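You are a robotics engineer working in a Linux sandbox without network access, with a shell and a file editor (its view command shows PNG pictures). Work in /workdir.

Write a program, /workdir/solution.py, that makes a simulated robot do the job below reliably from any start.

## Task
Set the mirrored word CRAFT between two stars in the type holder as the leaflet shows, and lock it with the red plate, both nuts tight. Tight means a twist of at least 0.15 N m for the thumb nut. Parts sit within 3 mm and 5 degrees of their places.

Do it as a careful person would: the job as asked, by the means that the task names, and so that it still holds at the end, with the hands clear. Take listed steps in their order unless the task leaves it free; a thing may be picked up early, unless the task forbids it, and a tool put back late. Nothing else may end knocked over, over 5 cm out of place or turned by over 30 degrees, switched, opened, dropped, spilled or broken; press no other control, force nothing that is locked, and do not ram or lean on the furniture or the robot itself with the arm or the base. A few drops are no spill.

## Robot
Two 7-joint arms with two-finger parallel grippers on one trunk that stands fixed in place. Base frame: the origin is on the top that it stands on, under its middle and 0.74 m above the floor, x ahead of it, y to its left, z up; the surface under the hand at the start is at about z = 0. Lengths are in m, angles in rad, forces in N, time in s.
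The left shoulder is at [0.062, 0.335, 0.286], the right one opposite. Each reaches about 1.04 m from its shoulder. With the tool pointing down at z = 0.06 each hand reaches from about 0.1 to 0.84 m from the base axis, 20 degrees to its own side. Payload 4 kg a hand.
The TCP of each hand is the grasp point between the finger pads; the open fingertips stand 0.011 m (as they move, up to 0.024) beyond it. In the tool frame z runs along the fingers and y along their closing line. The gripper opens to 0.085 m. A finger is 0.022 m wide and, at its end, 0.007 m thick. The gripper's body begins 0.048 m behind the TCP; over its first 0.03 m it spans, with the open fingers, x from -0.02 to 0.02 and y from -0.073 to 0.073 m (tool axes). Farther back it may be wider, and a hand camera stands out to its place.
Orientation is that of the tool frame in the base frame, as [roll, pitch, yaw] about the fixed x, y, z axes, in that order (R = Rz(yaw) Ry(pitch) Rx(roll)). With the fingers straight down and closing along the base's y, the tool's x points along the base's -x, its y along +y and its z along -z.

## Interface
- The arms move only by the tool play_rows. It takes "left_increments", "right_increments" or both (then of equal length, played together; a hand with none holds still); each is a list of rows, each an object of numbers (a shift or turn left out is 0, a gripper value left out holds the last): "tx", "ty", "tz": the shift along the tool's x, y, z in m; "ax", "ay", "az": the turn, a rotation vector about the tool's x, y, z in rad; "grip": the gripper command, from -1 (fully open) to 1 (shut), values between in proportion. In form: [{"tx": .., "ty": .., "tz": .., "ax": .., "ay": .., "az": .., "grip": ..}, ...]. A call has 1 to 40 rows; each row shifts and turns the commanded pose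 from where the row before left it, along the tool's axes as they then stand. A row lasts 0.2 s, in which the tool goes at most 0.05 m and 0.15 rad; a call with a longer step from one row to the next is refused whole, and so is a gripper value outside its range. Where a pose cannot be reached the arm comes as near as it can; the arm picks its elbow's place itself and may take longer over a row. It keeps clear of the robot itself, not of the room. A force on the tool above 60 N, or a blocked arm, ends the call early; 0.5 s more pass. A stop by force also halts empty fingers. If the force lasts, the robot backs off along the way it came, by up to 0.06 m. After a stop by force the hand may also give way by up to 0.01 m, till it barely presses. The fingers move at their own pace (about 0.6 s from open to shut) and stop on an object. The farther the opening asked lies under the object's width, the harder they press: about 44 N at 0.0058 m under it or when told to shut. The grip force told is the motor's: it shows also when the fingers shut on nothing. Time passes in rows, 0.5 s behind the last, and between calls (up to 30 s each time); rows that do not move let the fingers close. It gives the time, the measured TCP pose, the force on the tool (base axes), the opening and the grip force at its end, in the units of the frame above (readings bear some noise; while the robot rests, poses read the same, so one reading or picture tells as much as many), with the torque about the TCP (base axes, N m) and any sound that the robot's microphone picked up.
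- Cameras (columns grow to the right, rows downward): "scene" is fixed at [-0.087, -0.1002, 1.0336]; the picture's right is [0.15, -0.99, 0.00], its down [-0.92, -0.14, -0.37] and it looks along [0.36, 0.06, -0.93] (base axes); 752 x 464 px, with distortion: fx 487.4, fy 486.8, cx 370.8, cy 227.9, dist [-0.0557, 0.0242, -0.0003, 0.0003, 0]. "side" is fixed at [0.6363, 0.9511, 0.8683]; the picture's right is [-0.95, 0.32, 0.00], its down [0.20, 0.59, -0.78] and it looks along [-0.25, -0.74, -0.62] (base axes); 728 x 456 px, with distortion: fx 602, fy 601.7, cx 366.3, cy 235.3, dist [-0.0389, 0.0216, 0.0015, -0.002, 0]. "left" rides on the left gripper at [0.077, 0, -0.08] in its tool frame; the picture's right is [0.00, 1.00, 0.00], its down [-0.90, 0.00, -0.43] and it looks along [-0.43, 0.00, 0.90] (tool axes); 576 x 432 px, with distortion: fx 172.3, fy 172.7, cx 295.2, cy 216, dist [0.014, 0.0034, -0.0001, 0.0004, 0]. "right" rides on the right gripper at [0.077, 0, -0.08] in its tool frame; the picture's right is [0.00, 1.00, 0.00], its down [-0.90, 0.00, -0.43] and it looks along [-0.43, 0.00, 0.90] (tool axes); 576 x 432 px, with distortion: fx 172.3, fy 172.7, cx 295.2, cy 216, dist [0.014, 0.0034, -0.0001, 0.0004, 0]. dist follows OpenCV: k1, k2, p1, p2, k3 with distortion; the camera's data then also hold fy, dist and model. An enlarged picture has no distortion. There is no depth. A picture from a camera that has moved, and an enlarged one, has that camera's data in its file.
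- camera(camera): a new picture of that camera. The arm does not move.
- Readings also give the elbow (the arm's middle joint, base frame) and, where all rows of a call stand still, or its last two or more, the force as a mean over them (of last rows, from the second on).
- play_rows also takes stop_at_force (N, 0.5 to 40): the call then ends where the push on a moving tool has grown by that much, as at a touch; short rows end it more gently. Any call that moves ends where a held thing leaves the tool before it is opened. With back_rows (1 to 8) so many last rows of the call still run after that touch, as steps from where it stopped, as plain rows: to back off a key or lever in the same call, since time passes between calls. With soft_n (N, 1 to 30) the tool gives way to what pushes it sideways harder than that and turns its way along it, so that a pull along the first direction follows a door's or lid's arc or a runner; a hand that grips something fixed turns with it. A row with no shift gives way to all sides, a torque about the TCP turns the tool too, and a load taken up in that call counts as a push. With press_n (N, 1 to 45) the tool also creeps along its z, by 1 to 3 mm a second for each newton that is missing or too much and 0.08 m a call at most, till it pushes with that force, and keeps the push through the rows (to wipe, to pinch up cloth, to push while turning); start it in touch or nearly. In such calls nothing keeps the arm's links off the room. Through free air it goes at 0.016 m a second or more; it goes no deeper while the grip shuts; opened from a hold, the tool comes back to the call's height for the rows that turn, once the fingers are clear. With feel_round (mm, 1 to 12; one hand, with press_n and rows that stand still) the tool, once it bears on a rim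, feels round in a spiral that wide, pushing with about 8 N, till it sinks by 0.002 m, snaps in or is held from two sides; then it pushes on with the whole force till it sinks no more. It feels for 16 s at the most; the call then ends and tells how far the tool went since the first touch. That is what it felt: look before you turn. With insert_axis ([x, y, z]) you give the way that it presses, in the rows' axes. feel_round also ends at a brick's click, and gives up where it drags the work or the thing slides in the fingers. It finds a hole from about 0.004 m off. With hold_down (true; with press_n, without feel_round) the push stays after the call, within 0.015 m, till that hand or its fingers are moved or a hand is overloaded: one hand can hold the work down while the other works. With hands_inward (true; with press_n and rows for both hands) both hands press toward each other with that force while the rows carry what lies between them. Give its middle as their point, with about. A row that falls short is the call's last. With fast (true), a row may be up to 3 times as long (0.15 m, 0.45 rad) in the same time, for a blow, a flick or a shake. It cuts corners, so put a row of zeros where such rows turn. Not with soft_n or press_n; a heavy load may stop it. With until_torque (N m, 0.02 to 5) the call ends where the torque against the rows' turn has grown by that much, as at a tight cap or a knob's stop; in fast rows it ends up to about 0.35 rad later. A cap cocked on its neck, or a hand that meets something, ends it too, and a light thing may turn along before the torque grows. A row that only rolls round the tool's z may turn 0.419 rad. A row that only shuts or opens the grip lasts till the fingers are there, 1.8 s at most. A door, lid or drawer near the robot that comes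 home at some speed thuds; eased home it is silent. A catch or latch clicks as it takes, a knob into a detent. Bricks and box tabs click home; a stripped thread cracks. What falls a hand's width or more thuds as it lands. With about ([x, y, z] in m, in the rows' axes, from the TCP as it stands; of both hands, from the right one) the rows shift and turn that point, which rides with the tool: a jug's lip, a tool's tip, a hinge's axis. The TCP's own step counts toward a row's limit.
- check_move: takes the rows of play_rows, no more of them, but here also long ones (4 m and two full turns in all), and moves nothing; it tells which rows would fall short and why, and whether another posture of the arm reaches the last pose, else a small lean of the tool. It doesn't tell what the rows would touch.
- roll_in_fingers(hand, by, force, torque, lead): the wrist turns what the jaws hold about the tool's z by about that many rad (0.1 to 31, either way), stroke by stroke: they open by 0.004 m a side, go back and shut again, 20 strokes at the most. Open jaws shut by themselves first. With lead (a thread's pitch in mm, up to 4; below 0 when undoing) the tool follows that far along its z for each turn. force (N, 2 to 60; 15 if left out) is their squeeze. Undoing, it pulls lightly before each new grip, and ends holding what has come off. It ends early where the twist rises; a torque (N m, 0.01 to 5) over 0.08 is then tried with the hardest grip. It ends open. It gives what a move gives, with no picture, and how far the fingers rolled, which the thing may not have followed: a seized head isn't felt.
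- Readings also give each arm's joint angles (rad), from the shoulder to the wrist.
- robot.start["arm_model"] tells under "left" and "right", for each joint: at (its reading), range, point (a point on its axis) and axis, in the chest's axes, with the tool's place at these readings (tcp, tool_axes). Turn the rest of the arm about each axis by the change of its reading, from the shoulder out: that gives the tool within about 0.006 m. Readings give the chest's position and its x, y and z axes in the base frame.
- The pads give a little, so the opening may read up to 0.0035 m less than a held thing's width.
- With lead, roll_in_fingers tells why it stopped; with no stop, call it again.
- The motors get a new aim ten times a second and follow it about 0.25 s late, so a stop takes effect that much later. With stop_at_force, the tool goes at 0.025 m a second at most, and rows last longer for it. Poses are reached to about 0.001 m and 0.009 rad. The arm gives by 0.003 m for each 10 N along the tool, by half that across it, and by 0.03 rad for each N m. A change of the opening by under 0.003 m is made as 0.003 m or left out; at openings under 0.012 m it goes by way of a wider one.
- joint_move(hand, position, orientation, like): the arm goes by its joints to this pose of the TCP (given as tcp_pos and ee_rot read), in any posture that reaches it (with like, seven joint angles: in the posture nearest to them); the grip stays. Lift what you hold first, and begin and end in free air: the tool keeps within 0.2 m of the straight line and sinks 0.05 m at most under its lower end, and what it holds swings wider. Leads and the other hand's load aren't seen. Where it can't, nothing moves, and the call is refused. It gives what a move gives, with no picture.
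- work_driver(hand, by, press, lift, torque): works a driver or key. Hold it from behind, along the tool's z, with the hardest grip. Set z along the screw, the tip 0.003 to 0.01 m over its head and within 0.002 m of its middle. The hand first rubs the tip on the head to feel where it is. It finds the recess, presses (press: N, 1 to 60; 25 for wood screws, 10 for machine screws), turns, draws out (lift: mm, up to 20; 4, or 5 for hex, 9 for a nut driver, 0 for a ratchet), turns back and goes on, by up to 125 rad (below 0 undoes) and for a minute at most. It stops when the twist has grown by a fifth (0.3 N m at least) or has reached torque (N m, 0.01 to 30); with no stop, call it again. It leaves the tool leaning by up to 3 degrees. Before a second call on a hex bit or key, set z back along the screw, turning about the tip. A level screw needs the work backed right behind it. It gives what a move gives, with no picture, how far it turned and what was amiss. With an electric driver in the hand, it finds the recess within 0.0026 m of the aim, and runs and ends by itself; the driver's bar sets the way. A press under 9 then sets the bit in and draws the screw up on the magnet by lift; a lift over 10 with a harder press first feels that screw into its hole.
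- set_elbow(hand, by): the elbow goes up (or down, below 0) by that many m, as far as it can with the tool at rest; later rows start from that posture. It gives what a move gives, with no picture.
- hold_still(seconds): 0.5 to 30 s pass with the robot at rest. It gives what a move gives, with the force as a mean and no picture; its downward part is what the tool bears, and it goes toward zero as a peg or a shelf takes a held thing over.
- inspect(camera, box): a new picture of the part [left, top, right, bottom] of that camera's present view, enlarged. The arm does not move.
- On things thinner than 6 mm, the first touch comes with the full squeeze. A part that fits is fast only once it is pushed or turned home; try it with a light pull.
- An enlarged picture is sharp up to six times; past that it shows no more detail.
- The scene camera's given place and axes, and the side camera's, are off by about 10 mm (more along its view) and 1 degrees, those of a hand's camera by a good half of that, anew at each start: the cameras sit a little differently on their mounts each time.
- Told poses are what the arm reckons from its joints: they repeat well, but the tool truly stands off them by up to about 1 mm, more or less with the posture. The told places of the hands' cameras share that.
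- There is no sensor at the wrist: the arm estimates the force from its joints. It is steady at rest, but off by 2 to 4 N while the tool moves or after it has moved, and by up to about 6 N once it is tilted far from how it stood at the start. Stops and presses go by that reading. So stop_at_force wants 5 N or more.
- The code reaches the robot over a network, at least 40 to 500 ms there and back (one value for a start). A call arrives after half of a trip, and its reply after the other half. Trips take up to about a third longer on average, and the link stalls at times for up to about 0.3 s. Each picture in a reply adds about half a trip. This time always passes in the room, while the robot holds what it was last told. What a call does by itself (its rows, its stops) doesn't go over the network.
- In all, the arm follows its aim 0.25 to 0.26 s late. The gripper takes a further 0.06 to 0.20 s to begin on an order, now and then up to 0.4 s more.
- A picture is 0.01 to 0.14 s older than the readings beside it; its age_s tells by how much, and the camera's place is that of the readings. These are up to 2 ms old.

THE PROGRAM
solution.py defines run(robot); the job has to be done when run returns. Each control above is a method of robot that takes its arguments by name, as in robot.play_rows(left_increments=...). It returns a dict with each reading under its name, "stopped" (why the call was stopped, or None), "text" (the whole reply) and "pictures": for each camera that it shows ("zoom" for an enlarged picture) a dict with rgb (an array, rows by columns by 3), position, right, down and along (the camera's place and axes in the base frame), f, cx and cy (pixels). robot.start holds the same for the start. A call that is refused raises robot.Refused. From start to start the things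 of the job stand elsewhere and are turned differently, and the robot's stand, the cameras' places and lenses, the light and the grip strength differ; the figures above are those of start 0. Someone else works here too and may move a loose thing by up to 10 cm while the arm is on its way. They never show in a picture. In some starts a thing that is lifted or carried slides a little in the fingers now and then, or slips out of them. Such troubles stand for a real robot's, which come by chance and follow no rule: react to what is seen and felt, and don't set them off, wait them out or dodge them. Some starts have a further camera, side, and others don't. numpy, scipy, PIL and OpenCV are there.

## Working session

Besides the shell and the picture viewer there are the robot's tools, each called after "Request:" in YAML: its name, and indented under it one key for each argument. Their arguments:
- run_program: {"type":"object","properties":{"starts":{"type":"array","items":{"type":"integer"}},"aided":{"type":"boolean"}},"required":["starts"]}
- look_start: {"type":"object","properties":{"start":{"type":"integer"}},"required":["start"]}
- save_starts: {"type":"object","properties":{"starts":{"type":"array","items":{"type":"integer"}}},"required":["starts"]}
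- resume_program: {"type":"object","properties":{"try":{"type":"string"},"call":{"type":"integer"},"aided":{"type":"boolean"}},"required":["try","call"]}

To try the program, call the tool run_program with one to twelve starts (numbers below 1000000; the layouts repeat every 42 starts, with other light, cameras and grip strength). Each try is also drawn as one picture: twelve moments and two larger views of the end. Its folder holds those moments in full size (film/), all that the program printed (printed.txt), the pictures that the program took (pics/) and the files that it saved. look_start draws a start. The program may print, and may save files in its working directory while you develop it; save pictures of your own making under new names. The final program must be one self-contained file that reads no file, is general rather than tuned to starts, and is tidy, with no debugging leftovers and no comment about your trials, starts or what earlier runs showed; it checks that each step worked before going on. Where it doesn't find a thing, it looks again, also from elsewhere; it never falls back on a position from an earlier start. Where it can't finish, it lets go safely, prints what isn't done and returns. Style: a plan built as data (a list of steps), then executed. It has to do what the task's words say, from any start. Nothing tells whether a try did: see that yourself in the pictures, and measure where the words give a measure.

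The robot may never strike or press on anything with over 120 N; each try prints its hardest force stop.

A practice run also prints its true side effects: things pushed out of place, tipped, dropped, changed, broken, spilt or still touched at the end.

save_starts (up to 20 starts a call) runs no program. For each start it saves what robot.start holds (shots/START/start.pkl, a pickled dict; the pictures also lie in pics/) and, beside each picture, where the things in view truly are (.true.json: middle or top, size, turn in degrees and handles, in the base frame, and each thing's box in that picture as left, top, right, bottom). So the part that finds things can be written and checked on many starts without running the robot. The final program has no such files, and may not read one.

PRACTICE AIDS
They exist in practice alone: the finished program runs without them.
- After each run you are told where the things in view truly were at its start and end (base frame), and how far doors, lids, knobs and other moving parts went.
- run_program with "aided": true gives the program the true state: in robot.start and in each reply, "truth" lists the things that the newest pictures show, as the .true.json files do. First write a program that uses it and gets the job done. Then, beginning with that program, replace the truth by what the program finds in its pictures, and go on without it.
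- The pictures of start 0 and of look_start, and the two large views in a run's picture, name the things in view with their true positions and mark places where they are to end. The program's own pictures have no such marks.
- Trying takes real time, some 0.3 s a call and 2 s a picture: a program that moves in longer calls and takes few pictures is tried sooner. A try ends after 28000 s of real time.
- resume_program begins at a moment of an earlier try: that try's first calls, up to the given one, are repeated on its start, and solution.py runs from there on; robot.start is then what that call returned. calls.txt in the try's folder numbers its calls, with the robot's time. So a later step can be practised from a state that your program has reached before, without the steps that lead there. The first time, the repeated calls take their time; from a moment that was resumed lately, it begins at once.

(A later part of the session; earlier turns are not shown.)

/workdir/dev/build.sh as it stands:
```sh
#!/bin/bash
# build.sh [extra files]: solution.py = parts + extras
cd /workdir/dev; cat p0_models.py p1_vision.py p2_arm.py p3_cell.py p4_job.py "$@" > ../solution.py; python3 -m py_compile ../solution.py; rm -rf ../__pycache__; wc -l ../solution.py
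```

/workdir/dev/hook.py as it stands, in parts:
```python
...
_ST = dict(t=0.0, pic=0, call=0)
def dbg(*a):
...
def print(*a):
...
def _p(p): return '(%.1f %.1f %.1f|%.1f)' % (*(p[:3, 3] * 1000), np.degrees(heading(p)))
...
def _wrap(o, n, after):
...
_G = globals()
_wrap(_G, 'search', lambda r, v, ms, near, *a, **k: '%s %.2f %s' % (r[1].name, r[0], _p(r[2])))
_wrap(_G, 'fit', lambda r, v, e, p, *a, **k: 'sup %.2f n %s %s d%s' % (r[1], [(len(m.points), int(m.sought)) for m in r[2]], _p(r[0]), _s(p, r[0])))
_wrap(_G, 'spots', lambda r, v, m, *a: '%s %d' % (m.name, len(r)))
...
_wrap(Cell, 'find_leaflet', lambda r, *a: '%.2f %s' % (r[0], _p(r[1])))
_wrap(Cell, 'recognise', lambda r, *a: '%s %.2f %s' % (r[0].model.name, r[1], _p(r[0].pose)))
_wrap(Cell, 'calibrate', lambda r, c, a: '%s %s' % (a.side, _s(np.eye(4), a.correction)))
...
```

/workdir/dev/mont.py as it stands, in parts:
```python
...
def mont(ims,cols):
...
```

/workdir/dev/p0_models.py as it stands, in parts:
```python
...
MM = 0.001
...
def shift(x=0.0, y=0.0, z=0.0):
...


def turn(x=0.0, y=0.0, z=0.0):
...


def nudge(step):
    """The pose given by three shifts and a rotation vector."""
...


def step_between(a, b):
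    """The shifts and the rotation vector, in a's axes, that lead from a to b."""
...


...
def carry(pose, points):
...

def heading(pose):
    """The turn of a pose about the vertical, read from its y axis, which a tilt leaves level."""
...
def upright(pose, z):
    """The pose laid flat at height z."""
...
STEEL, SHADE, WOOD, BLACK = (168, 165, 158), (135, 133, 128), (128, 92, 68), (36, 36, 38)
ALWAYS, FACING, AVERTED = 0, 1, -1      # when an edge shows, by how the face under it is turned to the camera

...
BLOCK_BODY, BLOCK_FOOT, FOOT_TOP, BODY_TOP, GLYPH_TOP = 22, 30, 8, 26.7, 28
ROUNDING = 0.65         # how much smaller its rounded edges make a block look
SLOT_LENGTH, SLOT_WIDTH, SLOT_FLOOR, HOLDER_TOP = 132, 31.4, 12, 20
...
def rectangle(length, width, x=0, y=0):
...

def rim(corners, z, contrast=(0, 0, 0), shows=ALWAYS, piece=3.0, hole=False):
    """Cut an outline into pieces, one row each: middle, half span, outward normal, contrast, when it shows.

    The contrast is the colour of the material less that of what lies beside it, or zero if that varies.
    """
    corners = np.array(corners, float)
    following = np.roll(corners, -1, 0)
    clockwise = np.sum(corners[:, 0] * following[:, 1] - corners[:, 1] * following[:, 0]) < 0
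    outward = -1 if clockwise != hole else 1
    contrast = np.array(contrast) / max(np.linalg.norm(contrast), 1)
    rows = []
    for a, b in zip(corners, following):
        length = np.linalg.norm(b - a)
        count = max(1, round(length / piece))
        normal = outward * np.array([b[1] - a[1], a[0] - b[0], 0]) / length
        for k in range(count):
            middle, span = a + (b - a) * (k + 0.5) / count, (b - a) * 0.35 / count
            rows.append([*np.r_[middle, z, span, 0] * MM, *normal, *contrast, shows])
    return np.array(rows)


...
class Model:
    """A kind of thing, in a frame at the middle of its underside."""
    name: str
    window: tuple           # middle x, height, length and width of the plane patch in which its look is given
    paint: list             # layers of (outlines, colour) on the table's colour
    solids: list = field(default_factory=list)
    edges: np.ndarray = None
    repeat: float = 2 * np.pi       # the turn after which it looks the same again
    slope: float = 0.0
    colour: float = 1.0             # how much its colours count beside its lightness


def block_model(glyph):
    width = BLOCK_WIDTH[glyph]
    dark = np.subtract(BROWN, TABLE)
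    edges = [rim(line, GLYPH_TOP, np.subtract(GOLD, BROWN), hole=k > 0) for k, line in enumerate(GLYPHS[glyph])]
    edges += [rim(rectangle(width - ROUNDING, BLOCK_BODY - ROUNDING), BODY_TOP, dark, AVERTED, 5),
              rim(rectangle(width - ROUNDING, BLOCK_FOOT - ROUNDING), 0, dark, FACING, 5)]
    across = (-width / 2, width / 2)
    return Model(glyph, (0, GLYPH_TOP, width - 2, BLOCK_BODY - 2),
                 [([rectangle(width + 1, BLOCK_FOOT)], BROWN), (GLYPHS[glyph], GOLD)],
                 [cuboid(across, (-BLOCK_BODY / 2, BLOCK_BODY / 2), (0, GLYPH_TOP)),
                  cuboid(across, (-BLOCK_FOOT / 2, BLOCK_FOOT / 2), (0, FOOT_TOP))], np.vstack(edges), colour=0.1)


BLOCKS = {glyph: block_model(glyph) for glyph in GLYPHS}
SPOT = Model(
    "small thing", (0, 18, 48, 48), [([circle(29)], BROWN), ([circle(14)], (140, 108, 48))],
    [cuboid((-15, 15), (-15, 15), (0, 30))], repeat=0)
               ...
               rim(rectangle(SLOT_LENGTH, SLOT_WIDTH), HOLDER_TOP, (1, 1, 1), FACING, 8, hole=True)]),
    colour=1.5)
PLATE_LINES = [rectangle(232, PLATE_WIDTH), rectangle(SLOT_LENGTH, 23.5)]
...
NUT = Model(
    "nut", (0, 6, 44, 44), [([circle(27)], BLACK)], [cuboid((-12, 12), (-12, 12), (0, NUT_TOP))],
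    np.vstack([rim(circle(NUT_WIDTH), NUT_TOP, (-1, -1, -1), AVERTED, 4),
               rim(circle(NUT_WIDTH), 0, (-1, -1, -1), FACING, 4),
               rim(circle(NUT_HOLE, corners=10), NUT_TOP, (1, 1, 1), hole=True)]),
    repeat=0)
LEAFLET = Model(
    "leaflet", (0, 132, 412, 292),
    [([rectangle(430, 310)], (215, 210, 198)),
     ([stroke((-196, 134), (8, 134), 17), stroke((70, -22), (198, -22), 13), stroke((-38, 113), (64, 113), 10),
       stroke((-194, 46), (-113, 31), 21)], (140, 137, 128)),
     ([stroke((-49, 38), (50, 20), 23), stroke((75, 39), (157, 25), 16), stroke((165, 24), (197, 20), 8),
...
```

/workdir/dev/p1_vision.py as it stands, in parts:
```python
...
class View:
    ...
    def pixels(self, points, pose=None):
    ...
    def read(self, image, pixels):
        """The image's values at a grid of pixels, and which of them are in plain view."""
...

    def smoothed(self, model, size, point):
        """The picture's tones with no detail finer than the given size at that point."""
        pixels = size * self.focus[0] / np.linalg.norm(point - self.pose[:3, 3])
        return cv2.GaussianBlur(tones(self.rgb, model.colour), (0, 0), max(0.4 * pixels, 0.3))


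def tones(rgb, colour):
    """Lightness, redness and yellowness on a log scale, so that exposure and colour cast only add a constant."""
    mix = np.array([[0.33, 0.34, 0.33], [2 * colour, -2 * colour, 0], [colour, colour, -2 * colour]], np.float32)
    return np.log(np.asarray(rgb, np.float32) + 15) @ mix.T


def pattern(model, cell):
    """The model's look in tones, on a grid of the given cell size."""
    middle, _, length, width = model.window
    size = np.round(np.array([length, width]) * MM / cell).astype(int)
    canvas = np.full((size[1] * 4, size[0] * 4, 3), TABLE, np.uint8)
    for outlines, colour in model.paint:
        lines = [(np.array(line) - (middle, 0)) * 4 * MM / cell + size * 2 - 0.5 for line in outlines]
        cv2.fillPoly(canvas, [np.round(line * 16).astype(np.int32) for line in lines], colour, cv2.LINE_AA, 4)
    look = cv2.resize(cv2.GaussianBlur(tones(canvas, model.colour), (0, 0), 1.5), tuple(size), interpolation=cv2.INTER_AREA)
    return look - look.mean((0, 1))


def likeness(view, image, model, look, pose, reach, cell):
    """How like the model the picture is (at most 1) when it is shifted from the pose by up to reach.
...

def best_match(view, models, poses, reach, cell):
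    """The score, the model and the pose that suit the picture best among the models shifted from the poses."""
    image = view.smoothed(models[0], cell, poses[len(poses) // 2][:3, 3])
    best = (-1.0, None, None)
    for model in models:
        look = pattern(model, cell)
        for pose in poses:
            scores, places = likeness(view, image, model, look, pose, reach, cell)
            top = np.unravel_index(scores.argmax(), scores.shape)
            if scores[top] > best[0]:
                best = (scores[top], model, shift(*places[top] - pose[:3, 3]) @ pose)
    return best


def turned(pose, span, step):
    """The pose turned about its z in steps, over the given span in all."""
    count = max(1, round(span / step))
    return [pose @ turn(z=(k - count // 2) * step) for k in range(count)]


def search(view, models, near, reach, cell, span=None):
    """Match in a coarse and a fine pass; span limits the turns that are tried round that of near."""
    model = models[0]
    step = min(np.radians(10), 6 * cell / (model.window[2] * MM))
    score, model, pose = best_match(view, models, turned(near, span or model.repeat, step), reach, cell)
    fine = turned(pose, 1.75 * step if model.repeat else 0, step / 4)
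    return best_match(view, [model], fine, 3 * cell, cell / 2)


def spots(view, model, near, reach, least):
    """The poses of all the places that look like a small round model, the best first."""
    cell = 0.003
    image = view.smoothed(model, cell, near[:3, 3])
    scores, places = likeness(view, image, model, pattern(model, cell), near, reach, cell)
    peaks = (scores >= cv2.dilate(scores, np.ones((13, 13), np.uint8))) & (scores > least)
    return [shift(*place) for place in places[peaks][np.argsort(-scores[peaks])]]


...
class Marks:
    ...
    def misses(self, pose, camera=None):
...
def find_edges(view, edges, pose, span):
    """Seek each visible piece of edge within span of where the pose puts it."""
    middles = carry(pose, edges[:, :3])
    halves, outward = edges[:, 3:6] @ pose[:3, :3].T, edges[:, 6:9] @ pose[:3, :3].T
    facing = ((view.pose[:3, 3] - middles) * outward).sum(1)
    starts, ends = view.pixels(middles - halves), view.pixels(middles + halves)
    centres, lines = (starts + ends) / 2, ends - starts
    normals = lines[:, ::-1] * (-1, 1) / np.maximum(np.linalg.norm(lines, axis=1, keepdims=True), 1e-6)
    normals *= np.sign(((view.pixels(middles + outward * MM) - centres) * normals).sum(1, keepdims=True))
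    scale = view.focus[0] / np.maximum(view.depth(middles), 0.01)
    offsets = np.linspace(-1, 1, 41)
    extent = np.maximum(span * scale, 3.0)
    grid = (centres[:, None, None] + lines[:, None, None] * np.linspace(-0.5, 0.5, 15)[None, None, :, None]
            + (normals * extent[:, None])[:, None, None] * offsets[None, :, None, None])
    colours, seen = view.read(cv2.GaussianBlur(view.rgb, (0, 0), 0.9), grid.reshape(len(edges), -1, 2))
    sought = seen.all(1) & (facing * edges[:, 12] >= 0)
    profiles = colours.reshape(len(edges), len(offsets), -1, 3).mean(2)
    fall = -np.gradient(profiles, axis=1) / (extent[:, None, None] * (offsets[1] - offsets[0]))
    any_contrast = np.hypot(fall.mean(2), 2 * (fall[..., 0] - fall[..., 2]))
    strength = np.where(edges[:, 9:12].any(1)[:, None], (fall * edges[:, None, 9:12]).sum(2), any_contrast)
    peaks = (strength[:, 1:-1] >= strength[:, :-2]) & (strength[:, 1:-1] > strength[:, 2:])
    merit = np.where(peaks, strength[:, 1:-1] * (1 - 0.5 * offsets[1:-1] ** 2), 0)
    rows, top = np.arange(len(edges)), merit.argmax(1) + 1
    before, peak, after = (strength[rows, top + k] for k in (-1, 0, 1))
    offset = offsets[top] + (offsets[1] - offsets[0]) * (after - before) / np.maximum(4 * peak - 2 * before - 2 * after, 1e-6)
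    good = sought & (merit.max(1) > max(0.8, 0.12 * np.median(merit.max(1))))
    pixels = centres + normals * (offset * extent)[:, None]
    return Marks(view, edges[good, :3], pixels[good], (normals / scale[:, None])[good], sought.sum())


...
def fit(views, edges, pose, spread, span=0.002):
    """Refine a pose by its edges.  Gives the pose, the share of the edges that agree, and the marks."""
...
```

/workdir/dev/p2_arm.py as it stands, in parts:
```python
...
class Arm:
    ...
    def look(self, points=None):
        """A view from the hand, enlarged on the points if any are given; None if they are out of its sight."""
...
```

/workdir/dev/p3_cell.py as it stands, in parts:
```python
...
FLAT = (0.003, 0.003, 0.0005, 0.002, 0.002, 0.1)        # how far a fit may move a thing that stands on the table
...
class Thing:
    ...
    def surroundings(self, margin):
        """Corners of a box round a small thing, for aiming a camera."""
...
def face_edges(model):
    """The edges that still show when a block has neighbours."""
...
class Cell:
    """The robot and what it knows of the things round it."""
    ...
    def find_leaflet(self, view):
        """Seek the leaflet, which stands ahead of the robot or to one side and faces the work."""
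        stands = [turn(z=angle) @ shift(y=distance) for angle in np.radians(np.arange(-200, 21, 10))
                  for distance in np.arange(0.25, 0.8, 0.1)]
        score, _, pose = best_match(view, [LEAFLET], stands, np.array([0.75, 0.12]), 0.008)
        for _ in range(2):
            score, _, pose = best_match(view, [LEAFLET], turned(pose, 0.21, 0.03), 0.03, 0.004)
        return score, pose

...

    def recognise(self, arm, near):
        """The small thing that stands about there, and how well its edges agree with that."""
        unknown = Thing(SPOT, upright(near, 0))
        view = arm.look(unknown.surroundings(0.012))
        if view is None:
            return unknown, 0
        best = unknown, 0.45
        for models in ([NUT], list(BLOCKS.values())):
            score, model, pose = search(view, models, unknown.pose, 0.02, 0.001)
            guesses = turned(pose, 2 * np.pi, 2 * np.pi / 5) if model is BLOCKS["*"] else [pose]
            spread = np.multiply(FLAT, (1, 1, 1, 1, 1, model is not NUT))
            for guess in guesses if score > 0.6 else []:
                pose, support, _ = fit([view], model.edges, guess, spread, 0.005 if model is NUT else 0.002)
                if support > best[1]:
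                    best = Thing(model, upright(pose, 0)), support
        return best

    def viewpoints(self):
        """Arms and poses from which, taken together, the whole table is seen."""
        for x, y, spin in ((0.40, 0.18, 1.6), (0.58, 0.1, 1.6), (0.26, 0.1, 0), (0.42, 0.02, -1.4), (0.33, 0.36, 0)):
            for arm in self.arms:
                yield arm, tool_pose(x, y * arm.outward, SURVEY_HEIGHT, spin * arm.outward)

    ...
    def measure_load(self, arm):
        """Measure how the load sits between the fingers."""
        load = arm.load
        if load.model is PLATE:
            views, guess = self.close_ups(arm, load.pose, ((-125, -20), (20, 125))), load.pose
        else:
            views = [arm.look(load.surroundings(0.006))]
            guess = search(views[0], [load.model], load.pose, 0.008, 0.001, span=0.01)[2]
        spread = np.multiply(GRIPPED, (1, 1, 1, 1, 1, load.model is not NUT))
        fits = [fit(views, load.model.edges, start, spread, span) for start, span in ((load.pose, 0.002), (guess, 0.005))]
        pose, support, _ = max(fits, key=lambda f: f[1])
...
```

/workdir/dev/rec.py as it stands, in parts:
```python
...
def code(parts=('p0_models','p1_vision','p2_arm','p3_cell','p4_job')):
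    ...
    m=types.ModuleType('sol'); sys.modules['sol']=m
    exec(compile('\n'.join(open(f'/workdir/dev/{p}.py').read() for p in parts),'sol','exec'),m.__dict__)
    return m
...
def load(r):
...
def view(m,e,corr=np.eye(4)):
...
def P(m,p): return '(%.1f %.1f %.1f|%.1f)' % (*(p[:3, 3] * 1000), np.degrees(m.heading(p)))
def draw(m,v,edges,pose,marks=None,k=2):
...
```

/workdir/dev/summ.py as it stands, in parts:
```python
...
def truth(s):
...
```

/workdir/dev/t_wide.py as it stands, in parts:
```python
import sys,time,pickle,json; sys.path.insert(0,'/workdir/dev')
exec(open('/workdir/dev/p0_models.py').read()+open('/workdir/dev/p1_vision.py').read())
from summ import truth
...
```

```bash
cd /workdir; python3 - <<'E'
p='dev/p0_models.py'; s=open(p).read()
s=s.replace('''    edges += [rim(rectangle(width - ROUNDING, BLOCK_BODY - ROUNDING), BODY_TOP, dark, AVERTED, 5),
              rim(rectangle(width - ROUNDING, BLOCK_FOOT - ROUNDING), 0, dark, FACING, 5)]''','''    edges += [rim(rectangle(width - 2 * ROUNDING, depth - 2 * ROUNDING), z, dark, shows, 5, radius=ROUNDING)
              for depth, z, shows in ((BLOCK_BODY, BODY_TOP - ROUNDING, AVERTED), (BLOCK_FOOT, ROUNDING, FACING))]''')
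s=s.replace("ROUNDING = 0.65         # how much smaller its rounded edges make a block look","ROUNDING = 1.05         # the radius of a block's edges")
s=s.replace('''piece=3.0, hole=False):
    """Cut an outline into pieces, one row each: middle, half span, outward normal, contrast, when it shows.

    The contrast is the colour of the material less that of what lies beside it, or zero if that varies.
''','''piece=3.0, hole=False, radius=0.0):
    """Cut an outline into pieces, one row each: middle, half span, outward normal, contrast, when it shows, radius.

    The contrast is the colour of the material less that of what lies beside it, or zero if that varies.
    A rounded edge is given by its axis and its radius.
''')
s=s.replace("*contrast, shows])","*contrast, shows, radius * MM])")
open(p,'w').write(s)
p='dev/p1_vision.py'; s=open(p).read()
s=s.replace('''    grid = (centres[:, None, None] + lines''','''    outlines = centres + normals * (edges[:, 13] * scale)[:, None]
    grid = (outlines[:, None, None] + lines''')
s=s.replace('''    def smoothed(self''','''    def paleness(self, points):
        """How far from brown the picture is at these points."""
        red, _, blue = self.read(self.rgb, self.pixels(points)[None])[0][0].T
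        return np.mean(blue / (red + 1))

    def smoothed(self''')
open(p,'w').write(s)
p='dev/p3_cell.py'; s=open(p).read()
s=s.replace('''            guesses = turned(pose, 2 * np.pi, 2 * np.pi / 5) if model is BLOCKS["*"] else [pose]
            spread = np.multiply(FLAT, (1, 1, 1, 1, 1, model is not NUT))
            for guess in guesses if score > 0.6 else []:
                pose, support, _ = fit([view], model.edges, guess, spread, 0.005 if model is NUT else 0.002)
                if support > best[1]:
                    best = Thing(model, upright(pose, 0)), support
        return best
''','''            if model is BLOCKS["*"]:
                corners = np.vstack([replace(solid, radius=-0.0015).corners() for solid in model.solids])
                pose = min(turned(pose, 2 * np.pi, 2 * np.pi / 5), key=lambda pose: view.paleness(carry(pose, corners)))
            spread = np.multiply(FLAT, (1, 1, 1, 1, 1, model is not NUT))
            pose, support, _ = fit([view], model.edges, pose, spread, 0.005 if model is NUT else 0.002)
            if score > 0.6 and support > best[1]:
                best = Thing(model, upright(pose, 0)), support
        return best
''')
s=s.replace("view = arm.look(unknown.surroundings(0.012))","view = arm.look(unknown.surroundings(0.015))").replace("search(view, models, unknown.pose, 0.02, 0.001)","search(view, models, unknown.pose, 0.026, 0.001)")
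open(p,'w').write(s)
E
cat > dev/t2.py <<'E'
import sys; sys.path.insert(0,'/workdir/dev')
from rec import *
m=code(); st,E=load(12)
corr=m.nudge(np.array([1.36,0.92,-2.88,-1.3,0.3,2.8])/1000)
B=m.BLOCKS['*']
corners = np.vstack([m.replace(solid, radius=-0.0015).corners() for solid in B.solids])
for i,xy,c in ((7,(206,168),np.eye(4)),(8,(336,110),np.eye(4)),(33,(206,170),corr),(34,(206,170),corr),(35,(338,111),corr),(36,(206,170),corr)):
    v=view(m,E[i],c)
    p=m.search(v,[B],m.shift(*np.array(xy)/1000),0.01,0.001)[2]
    print(['%.2f %.2f %.0f'%(v.paleness(m.carry(g,corners)),m.fit([v],B.edges,g,m.FLAT)[1],np.degrees(m.heading(g))) for g in m.turned(p,2*np.pi,2*np.pi/5)])
for i,g,p in ((47,'*',(242.8,-85.6,74,-172.5)),(57,'T',(242.3,-85,74.9,-172.3))):
    v=view(m,E[i],corr); B=m.BLOCKS[g]; p=m.shift(*np.array(p[:3])/1000)@m.turn(z=np.radians(p[3]))
    for ed in (B.edges,m.face_edges(B)):
        f=m.fit([v],ed,p,m.GRIPPED); print(g,f[1],m.step_between(p,f[0])*1000,f[2][0].misses(f[0])*1000)
# the C that was missed
for i in (14,18,22,24):
    v=view(m,E[i]); print([ (r[0],r[1].name,P(m,r[2])) for r in (m.search(v,list(m.BLOCKS.values()),m.shift(.18,0),0.026,0.001),m.search(v,[m.BLOCKS['C']],m.shift(.18,0),0.026,0.001))])
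from mont import mont
cv2.imwrite('v/a.png',mont([draw(m,view(m,E[i]),B.edges[:1],np.eye(4),None,1) for i in (14,18,22,24)],4))
E
python3 dev/t2.py; dev/build.sh hook.py
```

```text
['0.57 0.78 81', '0.59 0.64 153', '0.30 0.86 -135', '0.48 0.64 -63', '0.52 0.72 9']
['0.51 0.78 -87', '0.50 0.69 -15', '0.28 0.92 57', '0.54 0.69 129', '0.52 0.83 -158']
['0.49 0.81 81', '0.55 0.61 153', '0.30 0.92 -135', '0.48 0.75 -63', '0.54 0.81 9']
['0.50 0.81 81', '0.50 0.72 153', '0.26 0.94 -135', '0.48 0.61 -63', '0.46 0.81 9']
['0.54 0.81 -87', '0.49 0.64 -15', '0.30 1.00 57', '0.57 0.75 129', '0.48 0.72 -158']
['0.53 0.81 81', '0.49 0.69 153', '0.28 0.94 -135', '0.52 0.75 -63', '0.50 0.78 9']
* 1.0 [ 0.34 -0.31  0.09  1.06 -0.74 -0.27] [ 0.01  0.01  0.01  0.02  0.03  0.02  0.03  0.02  0.   -0.01  0.    0.01  0.01  0.01  0.01  0.    0.01  0.01  0.01  0.01  0.02 -0.04 -0.04 -0.03 -0.02  0.   -0.   -0.02  0.02  0.01]
* 1.0 [ 0.3  -0.31 -0.08  0.98  5.22 -0.46] [-0.01 -0.    0.    0.01  0.01  0.    0.01  0.    0.01 -0.01 -0.    0.   -0.    0.    0.   -0.01  0.01  0.01  0.01  0.01]
T 0.9642857142857143 [ 0.89  0.09 -0.46 -0.2  -6.55 -0.08] [ 0.03  0.    0.04  0.04  0.04  0.04  0.03  0.01  0.08  0.07  0.05  0.05  0.05  0.03 -0.03  0.01  0.03  0.   -0.02 -0.03 -0.05 -0.06 -0.08  0.04  0.04  0.04  0.01]
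T 0.9444444444444444 [ 0.16  0.09 -0.26 -0.21 13.3  -1.65] [-0.03 -0.02  0.03  0.03  0.03  0.03  0.02  0.01  0.03  0.03  0.03  0.    0.01  0.04 -0.02 -0.01  0.03]
[(np.float64(0.8649393657947859), 'C', '(170.8 0.6 0.0|-127.5)'), (np.float64(0.8649393657947859), 'C', '(170.8 0.6 0.0|-127.5)')]
[(np.float64(0.8132502494973323), 'C', '(173.1 -2.0 0.0|-127.5)'), (np.float64(0.8132502494973323), 'C', '(173.1 -2.0 0.0|-127.5)')]
[(np.float64(0.7497991104952172), 'L', '(208.3 9.5 0.0|52.5)'), (np.float64(0.7592655991662024), 'C', '(172.4 -2.1 0.0|-127.5)')]
[(np.float64(0.6942456879271647), 'L', '(182.6 -14.7 0.0|-112.5)'), (np.float64(0.7156341109638569), 'C', '(175.5 -1.4 0.0|-125.0)')]
1436 ../solution.py
```

View /workdir/v/a.png

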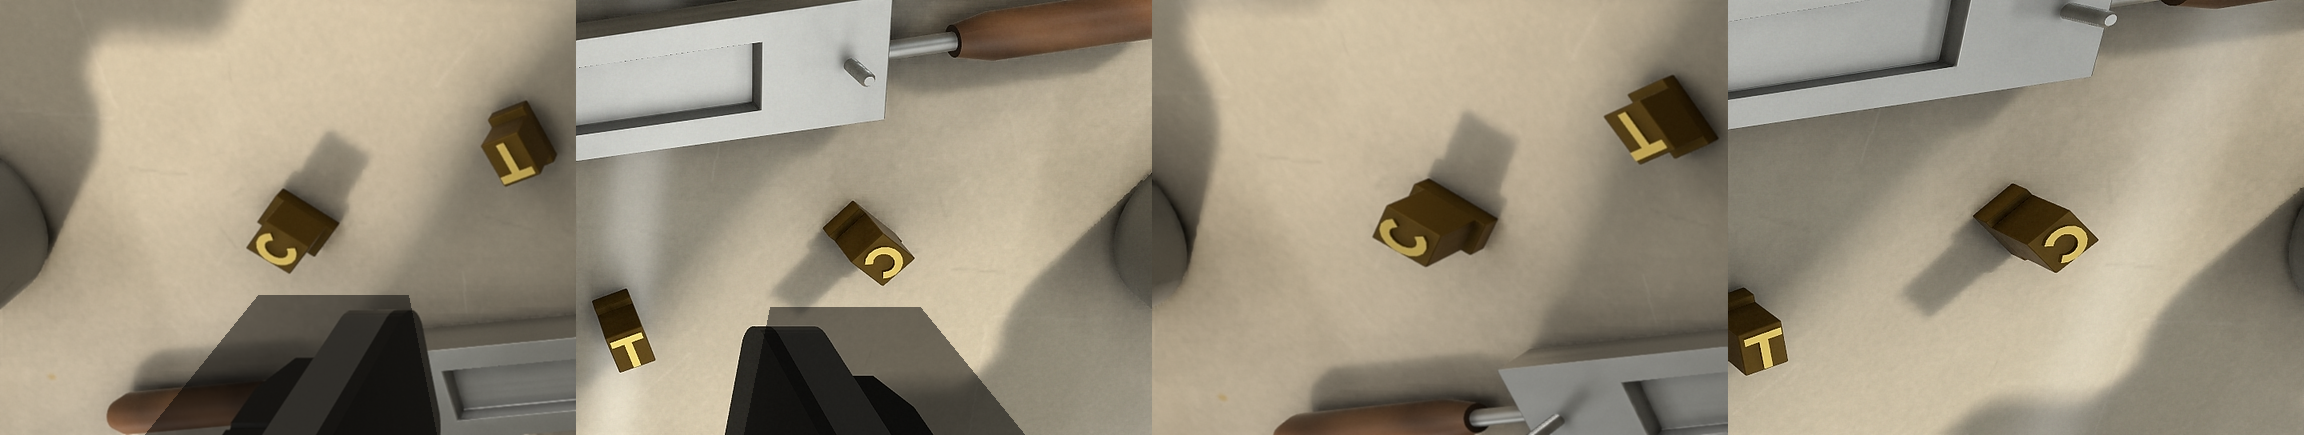

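```bash
cd /workdir; python3 - <<'E'
p='dev/p0_models.py'; s=open(p).read()
s=s.replace("    colour: float = 1.0             # how much its colours count beside its lightness\n","    mix: tuple = PLAIN              # the tones by which it is told\n")
s=s.replace("np.vstack(edges), colour=0.1)","np.vstack(edges), mix=GILT)").replace("    colour=1.5)","    mix=COLOURFUL)")
s=s.replace("ALWAYS, FACING, AVERTED =","""LIGHTNESS, REDNESS, YELLOWNESS = np.array([(0.33, 0.34, 0.33), (2, -2, 0), (1, 1, -2)])     # of log R, G and B
PLAIN, COLOURFUL = (LIGHTNESS, REDNESS, YELLOWNESS), (LIGHTNESS, 1.5 * REDNESS, 1.5 * YELLOWNESS)
GILT = (0.5 * LIGHTNESS, 0.2 * REDNESS, LIGHTNESS + 0.7 * YELLOWNESS)      # gold stands out from brown and table
ALWAYS, FACING, AVERTED =""")
open(p,'w').write(s)
p='dev/p1_vision.py'; s=open(p).read()
s=s.replace("model.colour","model.mix")
a=s.index("def tones"); b=s.index("def pattern")
s=s[:a]+'''def tones(rgb, mix):
    """Mixtures of the colours on a log scale, so that exposure and colour cast only add a constant."""
    return np.log(np.asarray(rgb, np.float32) + 15) @ np.float32(mix).T


'''+s[b:]
open(p,'w').write(s)
E
cat > dev/t2.py <<'E'
import sys; sys.path.insert(0,'/workdir/dev')
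from rec import *
from summ import truth
m=code(); st,E=load(12)
T=[t for t in truth(0) if 'block' in t['name']]
for mix in (m.GILT,(0.5*m.LIGHTNESS,0*m.REDNESS,m.LIGHTNESS+0.5*m.YELLOWNESS),(0*m.LIGHTNESS,0*m.REDNESS,m.LIGHTNESS+0.5*m.YELLOWNESS)):
  B=[m.replace(b,mix=mix) for b in m.BLOCKS.values()]
  print()
  for i in (7,8,9,10,11,12,13,14,15,18,22,24,28,33,52):
        v=view(m,E[i])
        t=min(T,key=lambda t:np.linalg.norm(v.pixels(np.array([t['centre']]))[0]-(288,216)))
        near=m.shift(*t['centre'][:2])
        sc=sorted(((round(float(m.search(v,[b],near,0.026,0.001)[0]),2),b.name) for b in B),reverse=True)
        print('  ',t['name'][:9],sc[:3])
E
python3 dev/t2.py
```

```text
   star type [(0.94, '*'), (0.73, 'L'), (0.59, 'F')]
   star type [(0.93, '*'), (0.68, 'L'), (0.56, 'F')]
   letter k  [(0.96, 'K'), (0.73, 'L'), (0.7, 'T')]
   letter t  [(0.94, 'T'), (0.77, 'L'), (0.56, 'F')]
   letter a  [(0.92, 'A'), (0.7, 'L'), (0.61, '*')]
   letter r  [(0.95, 'R'), (0.65, 'L'), (0.58, 'T')]
   letter f  [(0.96, 'F'), (0.71, 'L'), (0.6, 'R')]
   letter c  [(0.91, 'C'), (0.69, 'L'), (0.55, 'T')]
   letter l  [(0.97, 'L'), (0.71, 'T'), (0.59, 'F')]
   letter c  [(0.85, 'C'), (0.58, 'L'), (0.52, 'T')]
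   letter c  [(0.87, 'C'), (0.7, 'L'), (0.63, 'T')]
   letter c  [(0.83, 'C'), (0.65, 'L'), (0.57, 'T')]
   letter k  [(0.95, 'K'), (0.69, 'T'), (0.69, 'L')]
   star type [(0.94, '*'), (0.82, 'L'), (0.6, 'F')]
   letter t  [(0.91, 'T'), (0.72, 'L'), (0.61, 'F')]

   star type [(0.96, '*'), (0.77, 'L'), (0.6, 'F')]
   star type [(0.96, '*'), (0.68, 'L'), (0.59, 'F')]
   letter k  [(0.97, 'K'), (0.74, 'T'), (0.74, 'L')]
   letter t  [(0.97, 'T'), (0.84, 'L'), (0.59, 'F')]
   letter a  [(0.96, 'A'), (0.7, 'L'), (0.61, '*')]
   letter r  [(0.96, 'R'), (0.74, 'L'), (0.62, 'T')]
   letter f  [(0.96, 'F'), (0.76, 'L'), (0.62, 'T')]
   letter c  [(0.92, 'C'), (0.71, 'L'), (0.59, 'F')]
   letter l  [(0.98, 'L'), (0.71, 'T'), (0.6, 'F')]
   letter c  [(0.87, 'C'), (0.7, 'L'), (0.56, 'T')]
   letter c  [(0.86, 'C'), (0.73, 'L'), (0.66, 'T')]
   letter c  [(0.8, 'C'), (0.68, 'L'), (0.61, 'T')]
   letter k  [(0.95, 'K'), (0.72, 'T'), (0.72, 'L')]
   star type [(0.95, '*'), (0.81, 'L'), (0.6, 'F')]
   letter t  [(0.92, 'T'), (0.75, 'L'), (0.63, 'F')]

   star type [(0.97, '*'), (0.78, 'L'), (0.62, 'F')]
   star type [(0.96, '*'), (0.73, 'L'), (0.6, 'F')]
   letter k  [(0.98, 'K'), (0.75, 'L'), (0.74, 'T')]
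   letter t  [(0.97, 'T'), (0.88, 'L'), (0.63, 'A')]
   letter a  [(0.96, 'A'), (0.71, 'L'), (0.65, 'T')]
   letter r  [(0.97, 'R'), (0.71, 'L'), (0.67, 'F')]
   letter f  [(0.97, 'F'), (0.77, 'L'), (0.63, 'R')]
   letter c  [(0.95, 'C'), (0.69, 'L'), (0.61, 'F')]
   letter l  [(0.98, 'L'), (0.81, 'T'), (0.7, 'F')]
   letter c  [(0.9, 'C'), (0.7, 'L'), (0.58, 'F')]
   letter c  [(0.91, 'C'), (0.74, 'L'), (0.68, 'T')]
   letter c  [(0.86, 'C'), (0.68, 'L'), (0.6, 'T')]
   letter k  [(0.96, 'K'), (0.76, 'L'), (0.74, 'T')]
   star type [(0.95, '*'), (0.83, 'L'), (0.61, 'T')]
   letter t  [(0.93, 'T'), (0.78, 'L'), (0.64, 'F')]
```

```bash
cd /workdir; python3 - <<'E'
import re
p='dev/p1_vision.py'; s=open(p).read()
a=s.index("def best_match"); b=s.index("def turned")
s=s[:a]+'''def best_match(view, model, poses, reach, cell):
    """The score and the pose that suit the picture best when the model is shifted from any of the poses."""
    image, look = view.smoothed(model, cell, poses[len(poses) // 2][:3, 3]), pattern(model, cell)
    best = (-1.0, poses[0])
    for pose in poses:
        scores, places = likeness(view, image, model, look, pose, reach, cell)
        top = np.unravel_index(scores.argmax(), scores.shape)
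        if scores[top] > best[0]:
            best = (scores[top], shift(*places[top] - pose[:3, 3]) @ pose)
    return best


'''+s[b:]
a=s.index("def search"); b=s.index("def spots")
s=s[:a]+'''def search(view, model, near, reach, cell, span=None):
    """Match in a coarse and a fine pass; span limits the turns that are tried round that of near."""
    step = min(np.radians(10), 6 * cell / (model.window[2] * MM))
    _, pose = best_match(view, model, turned(near, span or model.repeat, step), reach, cell)
    return best_match(view, model, turned(pose, 1.75 * step if model.repeat else 0, step / 4), 3 * cell, cell / 2)


'''+s[b:]
open(p,'w').write(s)
p='dev/p3_cell.py'; s=open(p).read()
s=s.replace("score, _, pose = best_match(view, [LEAFLET],","score, pose = best_match(view, LEAFLET,")
s=re.sub(r"score, _, (\w+) = search\((.*?), \[([\w.()]+)\],",r"score, \1 = search(\2, \3,",s)
s=s.replace("search(views[0], [load.model], load.pose, 0.008, 0.001, span=0.01)[2]","search(views[0], load.model, load.pose, 0.008, 0.001, span=0.01)[1]")
a=s.index("    def recognise"); b=s.index("    def viewpoints")
s=s[:a]+'''    def recognise(self, arm, near):
        """The small thing that stands about there; a mere spot if it is none of the known kinds."""
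        best = Thing(SPOT, upright(near, 0)), 1.3
        view = arm.look(best[0].surroundings(0.015))
        for model in (NUT, *BLOCKS.values()) if view else ():
            score, pose = search(view, model, upright(near, 0), 0.026, 0.001)
            if score < 0.6:
                continue
            if model is BLOCKS["*"]:
                corners = np.vstack([replace(solid, radius=-0.0015).corners() for solid in model.solids])
                pose = min(turned(pose, 2 * np.pi, 2 * np.pi / 5), key=lambda pose: view.paleness(carry(pose, corners)))
            spread = np.multiply(FLAT, (1, 1, 1, 1, 1, model is not NUT))
            pose, support, _ = fit([view], model.edges, pose, spread, 0.005 if model is NUT else 0.002)
            if score + support > best[1]:
                best = Thing(model, upright(pose, 0)), score + support
        return best

'''+s[b:]
open(p,'w').write(s)
p='dev/hook.py'; s=open(p).read()
s=s.replace("lambda r, v, ms, near, *a, **k: '%s %.2f %s' % (r[1].name, r[0], _p(r[2])))","lambda r, v, m, near, *a, **k: None if _ST.get('quiet') else '%s %.2f %s' % (m.name, r[0], _p(r[1])))")
s=s.replace("lambda r, v, e, p, *a, **k: 'sup","lambda r, v, e, p, *a, **k: None if _ST.get('quiet') else 'sup")
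s=s.replace("_wrap(Cell, 'recognise',","""_rec0 = Cell.recognise
def _rec1(*a):
    _ST['quiet'] = True
    try: return _rec0(*a)
    finally: _ST['quiet'] = False
Cell.recognise = _rec1
_wrap(Cell, 'recognise',""")
open(p,'w').write(s)
E
grep -n "search(" dev/p3_cell.py; dev/build.sh hook.py
```

```text
136:            score, pose = search(view, model, upright(view.pose, height), 0.55, 0.005)
141:            score, pose = search(close, model, pose, 0.02, 0.003, span=0.3)
177:            score, pose = search(view, model, upright(near, 0), 0.026, 0.001)
225:            score, guess = search(view, thing.model, thing.pose, 0.02, 0.001, span=0.6)
253:        score, pose = search(arm.look(), PLATE, plate.pose, 0.03, 0.002, span=0.6)
265:        score, guess = search(arm.look().without(load), self.holder_look(), holder.pose, 0.12, 0.003, span=1.2)
302:            guess = search(views[0], load.model, load.pose, 0.008, 0.001, span=0.01)[1]
1439 ../solution.py
```

Request:
run_program:
  starts: [0]

```text
start 0: the program ran to its end; ended at 328 s after 234 calls; force stops 0; side effects: none; picture: runs/013_start0/film.png
truly, at the start (base frame, m): type holder middle [0.239, -0.086, 0.019], turned -173.0 degrees; star type block middle [0.339, 0.111, 0.014], turned 58.0 degrees; letter t type block middle [0.279, 0.048, 0.014], turned -157.0 degrees; letter f type block middle [0.327, 0.289, 0.014], turned 39.0 degrees; letter a type block middle [0.336, 0.032, 0.014], turned 11.0 degrees; letter r type block middle [0.364, 0.36, 0.014], turned 128.0 degrees; letter c type block middle [0.17, 0.001, 0.014], turned -129.0 degrees; star type block middle [0.206, 0.171, 0.014], turned -134.0 degrees; keeper plate middle [0.342, -0.312, 0.015], turned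 -107.0 degrees; thumb nut middle [0.15, -0.177, 0.006], turned -32.0 degrees; thumb nut middle [0.195, -0.255, 0.006], turned -55.0 degrees; leaflet middle [0.592, 0.034, 0.133], turned -88.0 degrees; plate rest middle [0.342, -0.312, 0.006], turned -107.0 degrees; letter l type block middle [0.34, 0.22, 0.014], turned -87.0 degrees; eraser middle [0.67, -0.55, 0.006], turned -104.0 degrees; letter k type block middle [0.27, 0.16, 0.014], turned -93.0 degrees
truly, at the end (base frame, m): type holder middle [0.239, -0.086, 0.019], turned -173.0 degrees; star type block middle [0.339, 0.111, 0.014], turned 58.0 degrees; letter t type block middle [0.339, -0.074, 0.026], turned -173.0 degrees; letter f type block middle [0.322, -0.075, 0.026], turned -173.0 degrees; letter a type block middle [0.42, 0.061, 0.014], turned 41.0 degrees; letter r type block middle [0.364, 0.36, 0.014], turned 128.0 degrees; letter c type block middle [0.17, 0.001, 0.014], turned -129.0 degrees; star type block middle [0.356, -0.071, 0.026], turned -173.0 degrees; keeper plate middle [0.342, -0.312, 0.015], turned -107.0 degrees; thumb nut middle [0.15, -0.177, 0.006], turned -32.0 degrees; thumb nut middle [0.195, -0.255, 0.006], turned -55.0 degrees; leaflet middle [0.592, 0.034, 0.133], turned -88.0 degrees; letter l type block middle [0.34, 0.22, 0.014], turned -87.0 degrees; letter k type block middle [0.27, 0.16, 0.014], turned -93.0 degrees; plate rest middle [0.342, -0.312, 0.006], turned -107.0 degrees
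Done: find the parts
Done: set block 1, *
Done: set block 2, T
Done: set block 3, F
Setback in 'set block 4, A': the holder is no longer where it was
Setback in 'set block 4, A': the left arm finds no free way
Setback in 'set block 4, A': the left arm finds no free way
Not done: set block 4, A; set block 5, R; set block 6, C; set block 7, *; lay the plate on; tighten the nut at the free end; tighten the nut at the handle; take the hands away
real time 277, sim 328, calls 234, pictures 73
```

```bash
cd /workdir; cat > dev/d.sh <<'E'
#!/bin/bash
# d.sh run from to [regex]
f=$(ls -d /workdir/runs/$(printf %03d $1)_*)/dbg.txt
awk -F'[][]' -v a=${2:-0} -v b=${3:-99999} '{split($2,x," "); if (x[1]>=a && x[1]<=b) print}' $f | grep -E "${4:-.}" | cut -c1-${W:-210}
E
chmod +x dev/d.sh; dev/d.sh 13 0 999 'recognise|choose|measure|lower|>>|search holder|calib|STOP|check' 
```

```text
[ 12   6  19.6] search holder 0.60 (49.5 200.5 0.0|-10.3) 
[ 13   7  19.6] search holder 0.54 (50.5 197.3 0.0|-9.7) 
[ 13   7  19.6] search holder 0.51 (264.8 -142.5 0.0|68.8) 
[ 14   8  19.6] recognise * 1.83 (205.5 168.1 0.0|-133.8) 
[ 15   9  19.6] recognise T 1.81 (277.8 47.4 0.0|-157.2) 
[ 16  10  19.6] recognise * 1.88 (336.5 109.9 0.0|58.1) 
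[ 17  11  19.6] recognise K 1.89 (268.7 157.8 0.0|-92.4) 
[ 18  12  19.6] recognise A 1.90 (334.4 31.9 0.0|11.3) 
[ 19  13  19.6] recognise R 1.88 (360.8 355.4 0.0|127.5) 
[ 20  14  19.6] recognise F 1.69 (325.0 284.6 0.0|39.1) 
[ 21  15  19.6] recognise small thing 1.30 (176.9 12.2 0.0|-0.0) 
[ 22  16  19.6] recognise L 1.78 (337.6 217.3 0.0|-86.8) 
[ 27  17  41.7] search holder 0.73 (306.5 -81.8 0.0|-171.7) 
[ 28  18  41.7] search holder 0.67 (304.3 -79.2 0.0|-171.1) 
[ 29  19  41.7] recognise small thing 1.30 (182.2 -15.3 0.0|-0.0) 
[ 30  20  41.7] recognise nut 1.81 (198.0 -255.5 0.0|-0.0) 
[ 31  21  41.7] recognise nut 1.79 (152.8 -178.6 0.0|-0.0) 
[ 37  23  55.5] recognise C 1.75 (171.9 -2.1 0.0|-129.0) 
[ 37  23  55.5] >> Done: find the parts
[ 37  23  55.5] choose * (205.5 168.1 0.0|-133.8) right final True q [ 0.52  1.29  0.04 -0.48  0.  ] goal (-57.5 0.0 12.0|-0.0) 
[ 54  28  80.8] calibrate right [1.51 0.98 -2.94|-1.3 -0.2 2.7] (13.5s)
[ 58  29  86.6] recognise * 1.88 (205.8 170.7 0.0|-134.4) 
[ 65  30  97.3] search holder 0.59 (302.3 -64.0 0.0|-168.4) 
[ 65  30  97.3] measure_holder False (302.3 -64.0 0.0|-168.4) seats  
[ 68  31  99.0] search holder 0.61 (304.0 -75.9 0.0|-172.4) 
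[ 71  34  99.0] measure_holder True (299.2 -78.3 -0.4|-172.7) seats  
[ 72  35  99.0] measure_load hold [2.95 0.56 -36.32|10.0 4.7 3140.2] w 22.0 
[ 78  35 109.4] lower_onto left -0.03 load in holder [0.02 -0.61 -0.05|1.4 -6.3 1.7] F [0.9, -0.5, -0.7] (6.9s)
[ 84  36 114.9] search holder 0.75 (302.2 -78.0 -0.4|-172.7) 
[ 87  39 114.9] measure_holder True (299.1 -78.6 -0.6|-172.6) seats *(-56.7 -0.1 12.9|0.0) 
[ 87  39 114.9] >> Done: set block 1, *
[ 87  39 114.9] choose T (277.8 47.4 0.0|-157.2) right final True q [ 0.43  1.05  0.04 -0.65  0.  ] goal (-40.2 0.0 12.0|-0.0) 
[ 91  40 120.5] recognise T 1.93 (278.5 48.0 0.0|-157.4) 
[ 98  41 131.1] search holder 0.57 (302.1 -78.2 -0.6|-172.6) 
[101  44 131.1] measure_holder True (299.4 -78.5 -0.5|-172.7) seats *(-56.6 -0.1 12.7|0.0) (3.1s)
[102  45 131.1] measure_load hold [3.21 0.41 -37.41|-1.8 7.3 3141.2] w 22.0 
[106  45 139.3] lower_onto left 0.63 load in holder [0.14 -0.11 0.62|3.0 -3.8 -1.3] F [-0.5, -0.6, -0.2] (4.9s)
[112  46 144.6] search holder 0.82 (300.9 -78.3 -0.5|-172.7) 
[115  49 144.6] measure_holder True (299.4 -78.5 -0.5|-172.7) seats *(-56.7 -0.1 12.6|0.0) T(-39.7 0.3 12.8|-0.1) 
[115  49 144.6] >> Done: set block 2, T
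[115  49 144.6] choose F (325.0 284.6 0.0|39.1) right final True q [0.67 1.16 0.04 2.66 0.  ] goal (-22.5 0.0 12.0|-0.0) 
[119  50 154.8] recognise F 1.88 (327.3 288.7 0.0|38.9) 
[126  51 169.6] search holder 0.64 (300.9 -78.4 -0.5|-172.7) 
[129  54 169.6] measure_holder True (299.4 -78.4 -0.3|-172.7) seats *(-56.7 -0.1 12.5|0.1) T(-39.7 0.3 12.4|-0.3) 
[130  55 169.6] measure_load hold [3.43 0.16 -36.91|0.8 -3.6 -3141.5] w 22.0 
[138  55 181.4] lower_onto left 0.63 load in holder [-0.38 -0.44 0.62|3.9 -0.5 -5.3] F [0.6, -1.3, 0.0] (8.2s)
[144  56 186.7] search holder 0.84 (300.9 -78.2 -0.3|-172.7) 
[147  59 186.7] measure_holder True (299.3 -78.5 -0.4|-172.7) seats *(-56.7 -0.1 12.4|0.0) T(-39.8 0.2 12.0|-0.3) F(-22.3 -0.4 12.4|-0.3) 
[147  59 186.7] >> Done: set block 3, F
[147  59 186.7] choose A (334.4 31.9 0.0|11.3) left final True q [ 0.41 -0.82  0.04  1.02  0.  ] goal (-2.8 0.0 12.0|-0.0) 
[164  64 211.7] calibrate left [1.40 1.36 -7.07|2.8 2.8 7.3] (13.1s)
[168  65 216.0] recognise A 1.86 (335.1 32.2 0.0|11.2) 
[175  66 230.5] search holder 0.54 (304.7 68.1 -0.4|-138.4) 
[175  66 230.5] measure_holder False (304.7 68.1 -0.4|-138.4) seats *(-56.7 -0.1 12.4|0.0) T(-39.8 0.2 12.0|-0.3) F(-22.3 -0.4 12.4|-0.3) 
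[178  67 233.8] search holder 0.41 (262.1 114.9 -0.4|-104.2) 
[178  67 233.8] >> Setback in 'set block 4, A': the holder is no longer where it was
[188  68 253.1] search holder 0.53 (344.6 -35.9 0.0|92.0) 
[189  69 253.1] recognise * 1.62 (354.3 -80.8 0.0|-171.0) 
[194  70 265.0] search holder 0.82 (301.9 -82.5 0.0|-170.8) 
[195  71 265.0] search holder 0.80 (300.2 -81.3 0.0|-170.8) 
[195  71 265.0] choose A (420.0 60.1 0.0|41.4) left final True q [ 0.45 -0.64  0.04  1.36  0.  ] goal (-2.8 0.0 12.0|-0.0) 
[201  72 278.0] recognise A 1.88 (421.2 59.7 0.0|41.1) 
[206  72 285.7] check left hand would fall short: row 3, 4, 5, 6, 7, 8, 9, 10, 11, 12, 13, 14, 15 (row 3: joint 1 at its end (1 is at the shoulder); short by 0.005 m and 0.087 rad; another posture of the arm re
[207  72 285.7] check left hand would fall short: row 4, 5, 6, 7, 8, 9, 10, 11, 12, 13, 14, 15 (row 4: joint 1 at its end (1 is at the shoulder); short by 0.008 m and 0.105 rad; another posture of the arm reach
[208  72 285.7] check left hand would fall short: row 2, 3, 4, 5, 6, 7, 8, 9, 10, 11, 12, 13, 14, 15 (row 2: joint 1 at its end (1 is at the shoulder); short by 0.005 m and 0.07 rad; another posture of the arm 
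[209  72 285.7] check left hand would fall short: row 2, 3, 4, 5, 6, 7, 8, 9, 10, 11, 12, 13, 14, 15 (row 2: joint 1 at its end (1 is at the shoulder); short by 0.009 m and 0.122 rad; another posture of the arm
[209  72 285.7] >> Setback in 'set block 4, A': the left arm finds no free way
[216  72 302.5] choose A (419.8 60.5 0.0|-138.5) left final True q [ 0.45 -0.64  0.04 -1.77  0.  ] goal (-2.8 0.0 12.0|-0.0) 
[220  73 305.1] recognise A 1.88 (420.0 60.2 0.0|-139.0) 
[225  73 312.7] check left hand would fall short: row 2, 3, 4 (row 2: joint 1 at its end (1 is at the shoulder); short by 0.041 m and 0.175 rad; another posture of the arm reaches the last pose)
[226  73 312.7] check left hand would fall short: row 2, 3, 4, 5 (row 2: joint 1 at its end (1 is at the shoulder); short by 0.03 m and 0.052 rad; another posture of the arm reaches the last pose)
[227  73 312.7] check left hand would fall short: row 2, 3, 4, 5 (row 2: joint 1 at its end (1 is at the shoulder); short by 0.039 m and 0.07 rad; another posture of the arm reaches the last pose)
[228  73 312.7] check left hand would fall short: row 3, 4, 5, 6 (row 3: joint 1 at its end (1 is at the shoulder); short by 0.013 m and 0.105 rad; another posture of the arm reaches the last pose)
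[228  73 312.7] >> Setback in 'set block 4, A': the left arm finds no free way
[234  73 327.5] >> Not done: set block 4, A; set block 5, R; set block 6, C; set block 7, *; lay the plate on; tighten the nut at the free end; tighten the nut at the handle; take the hands away
```

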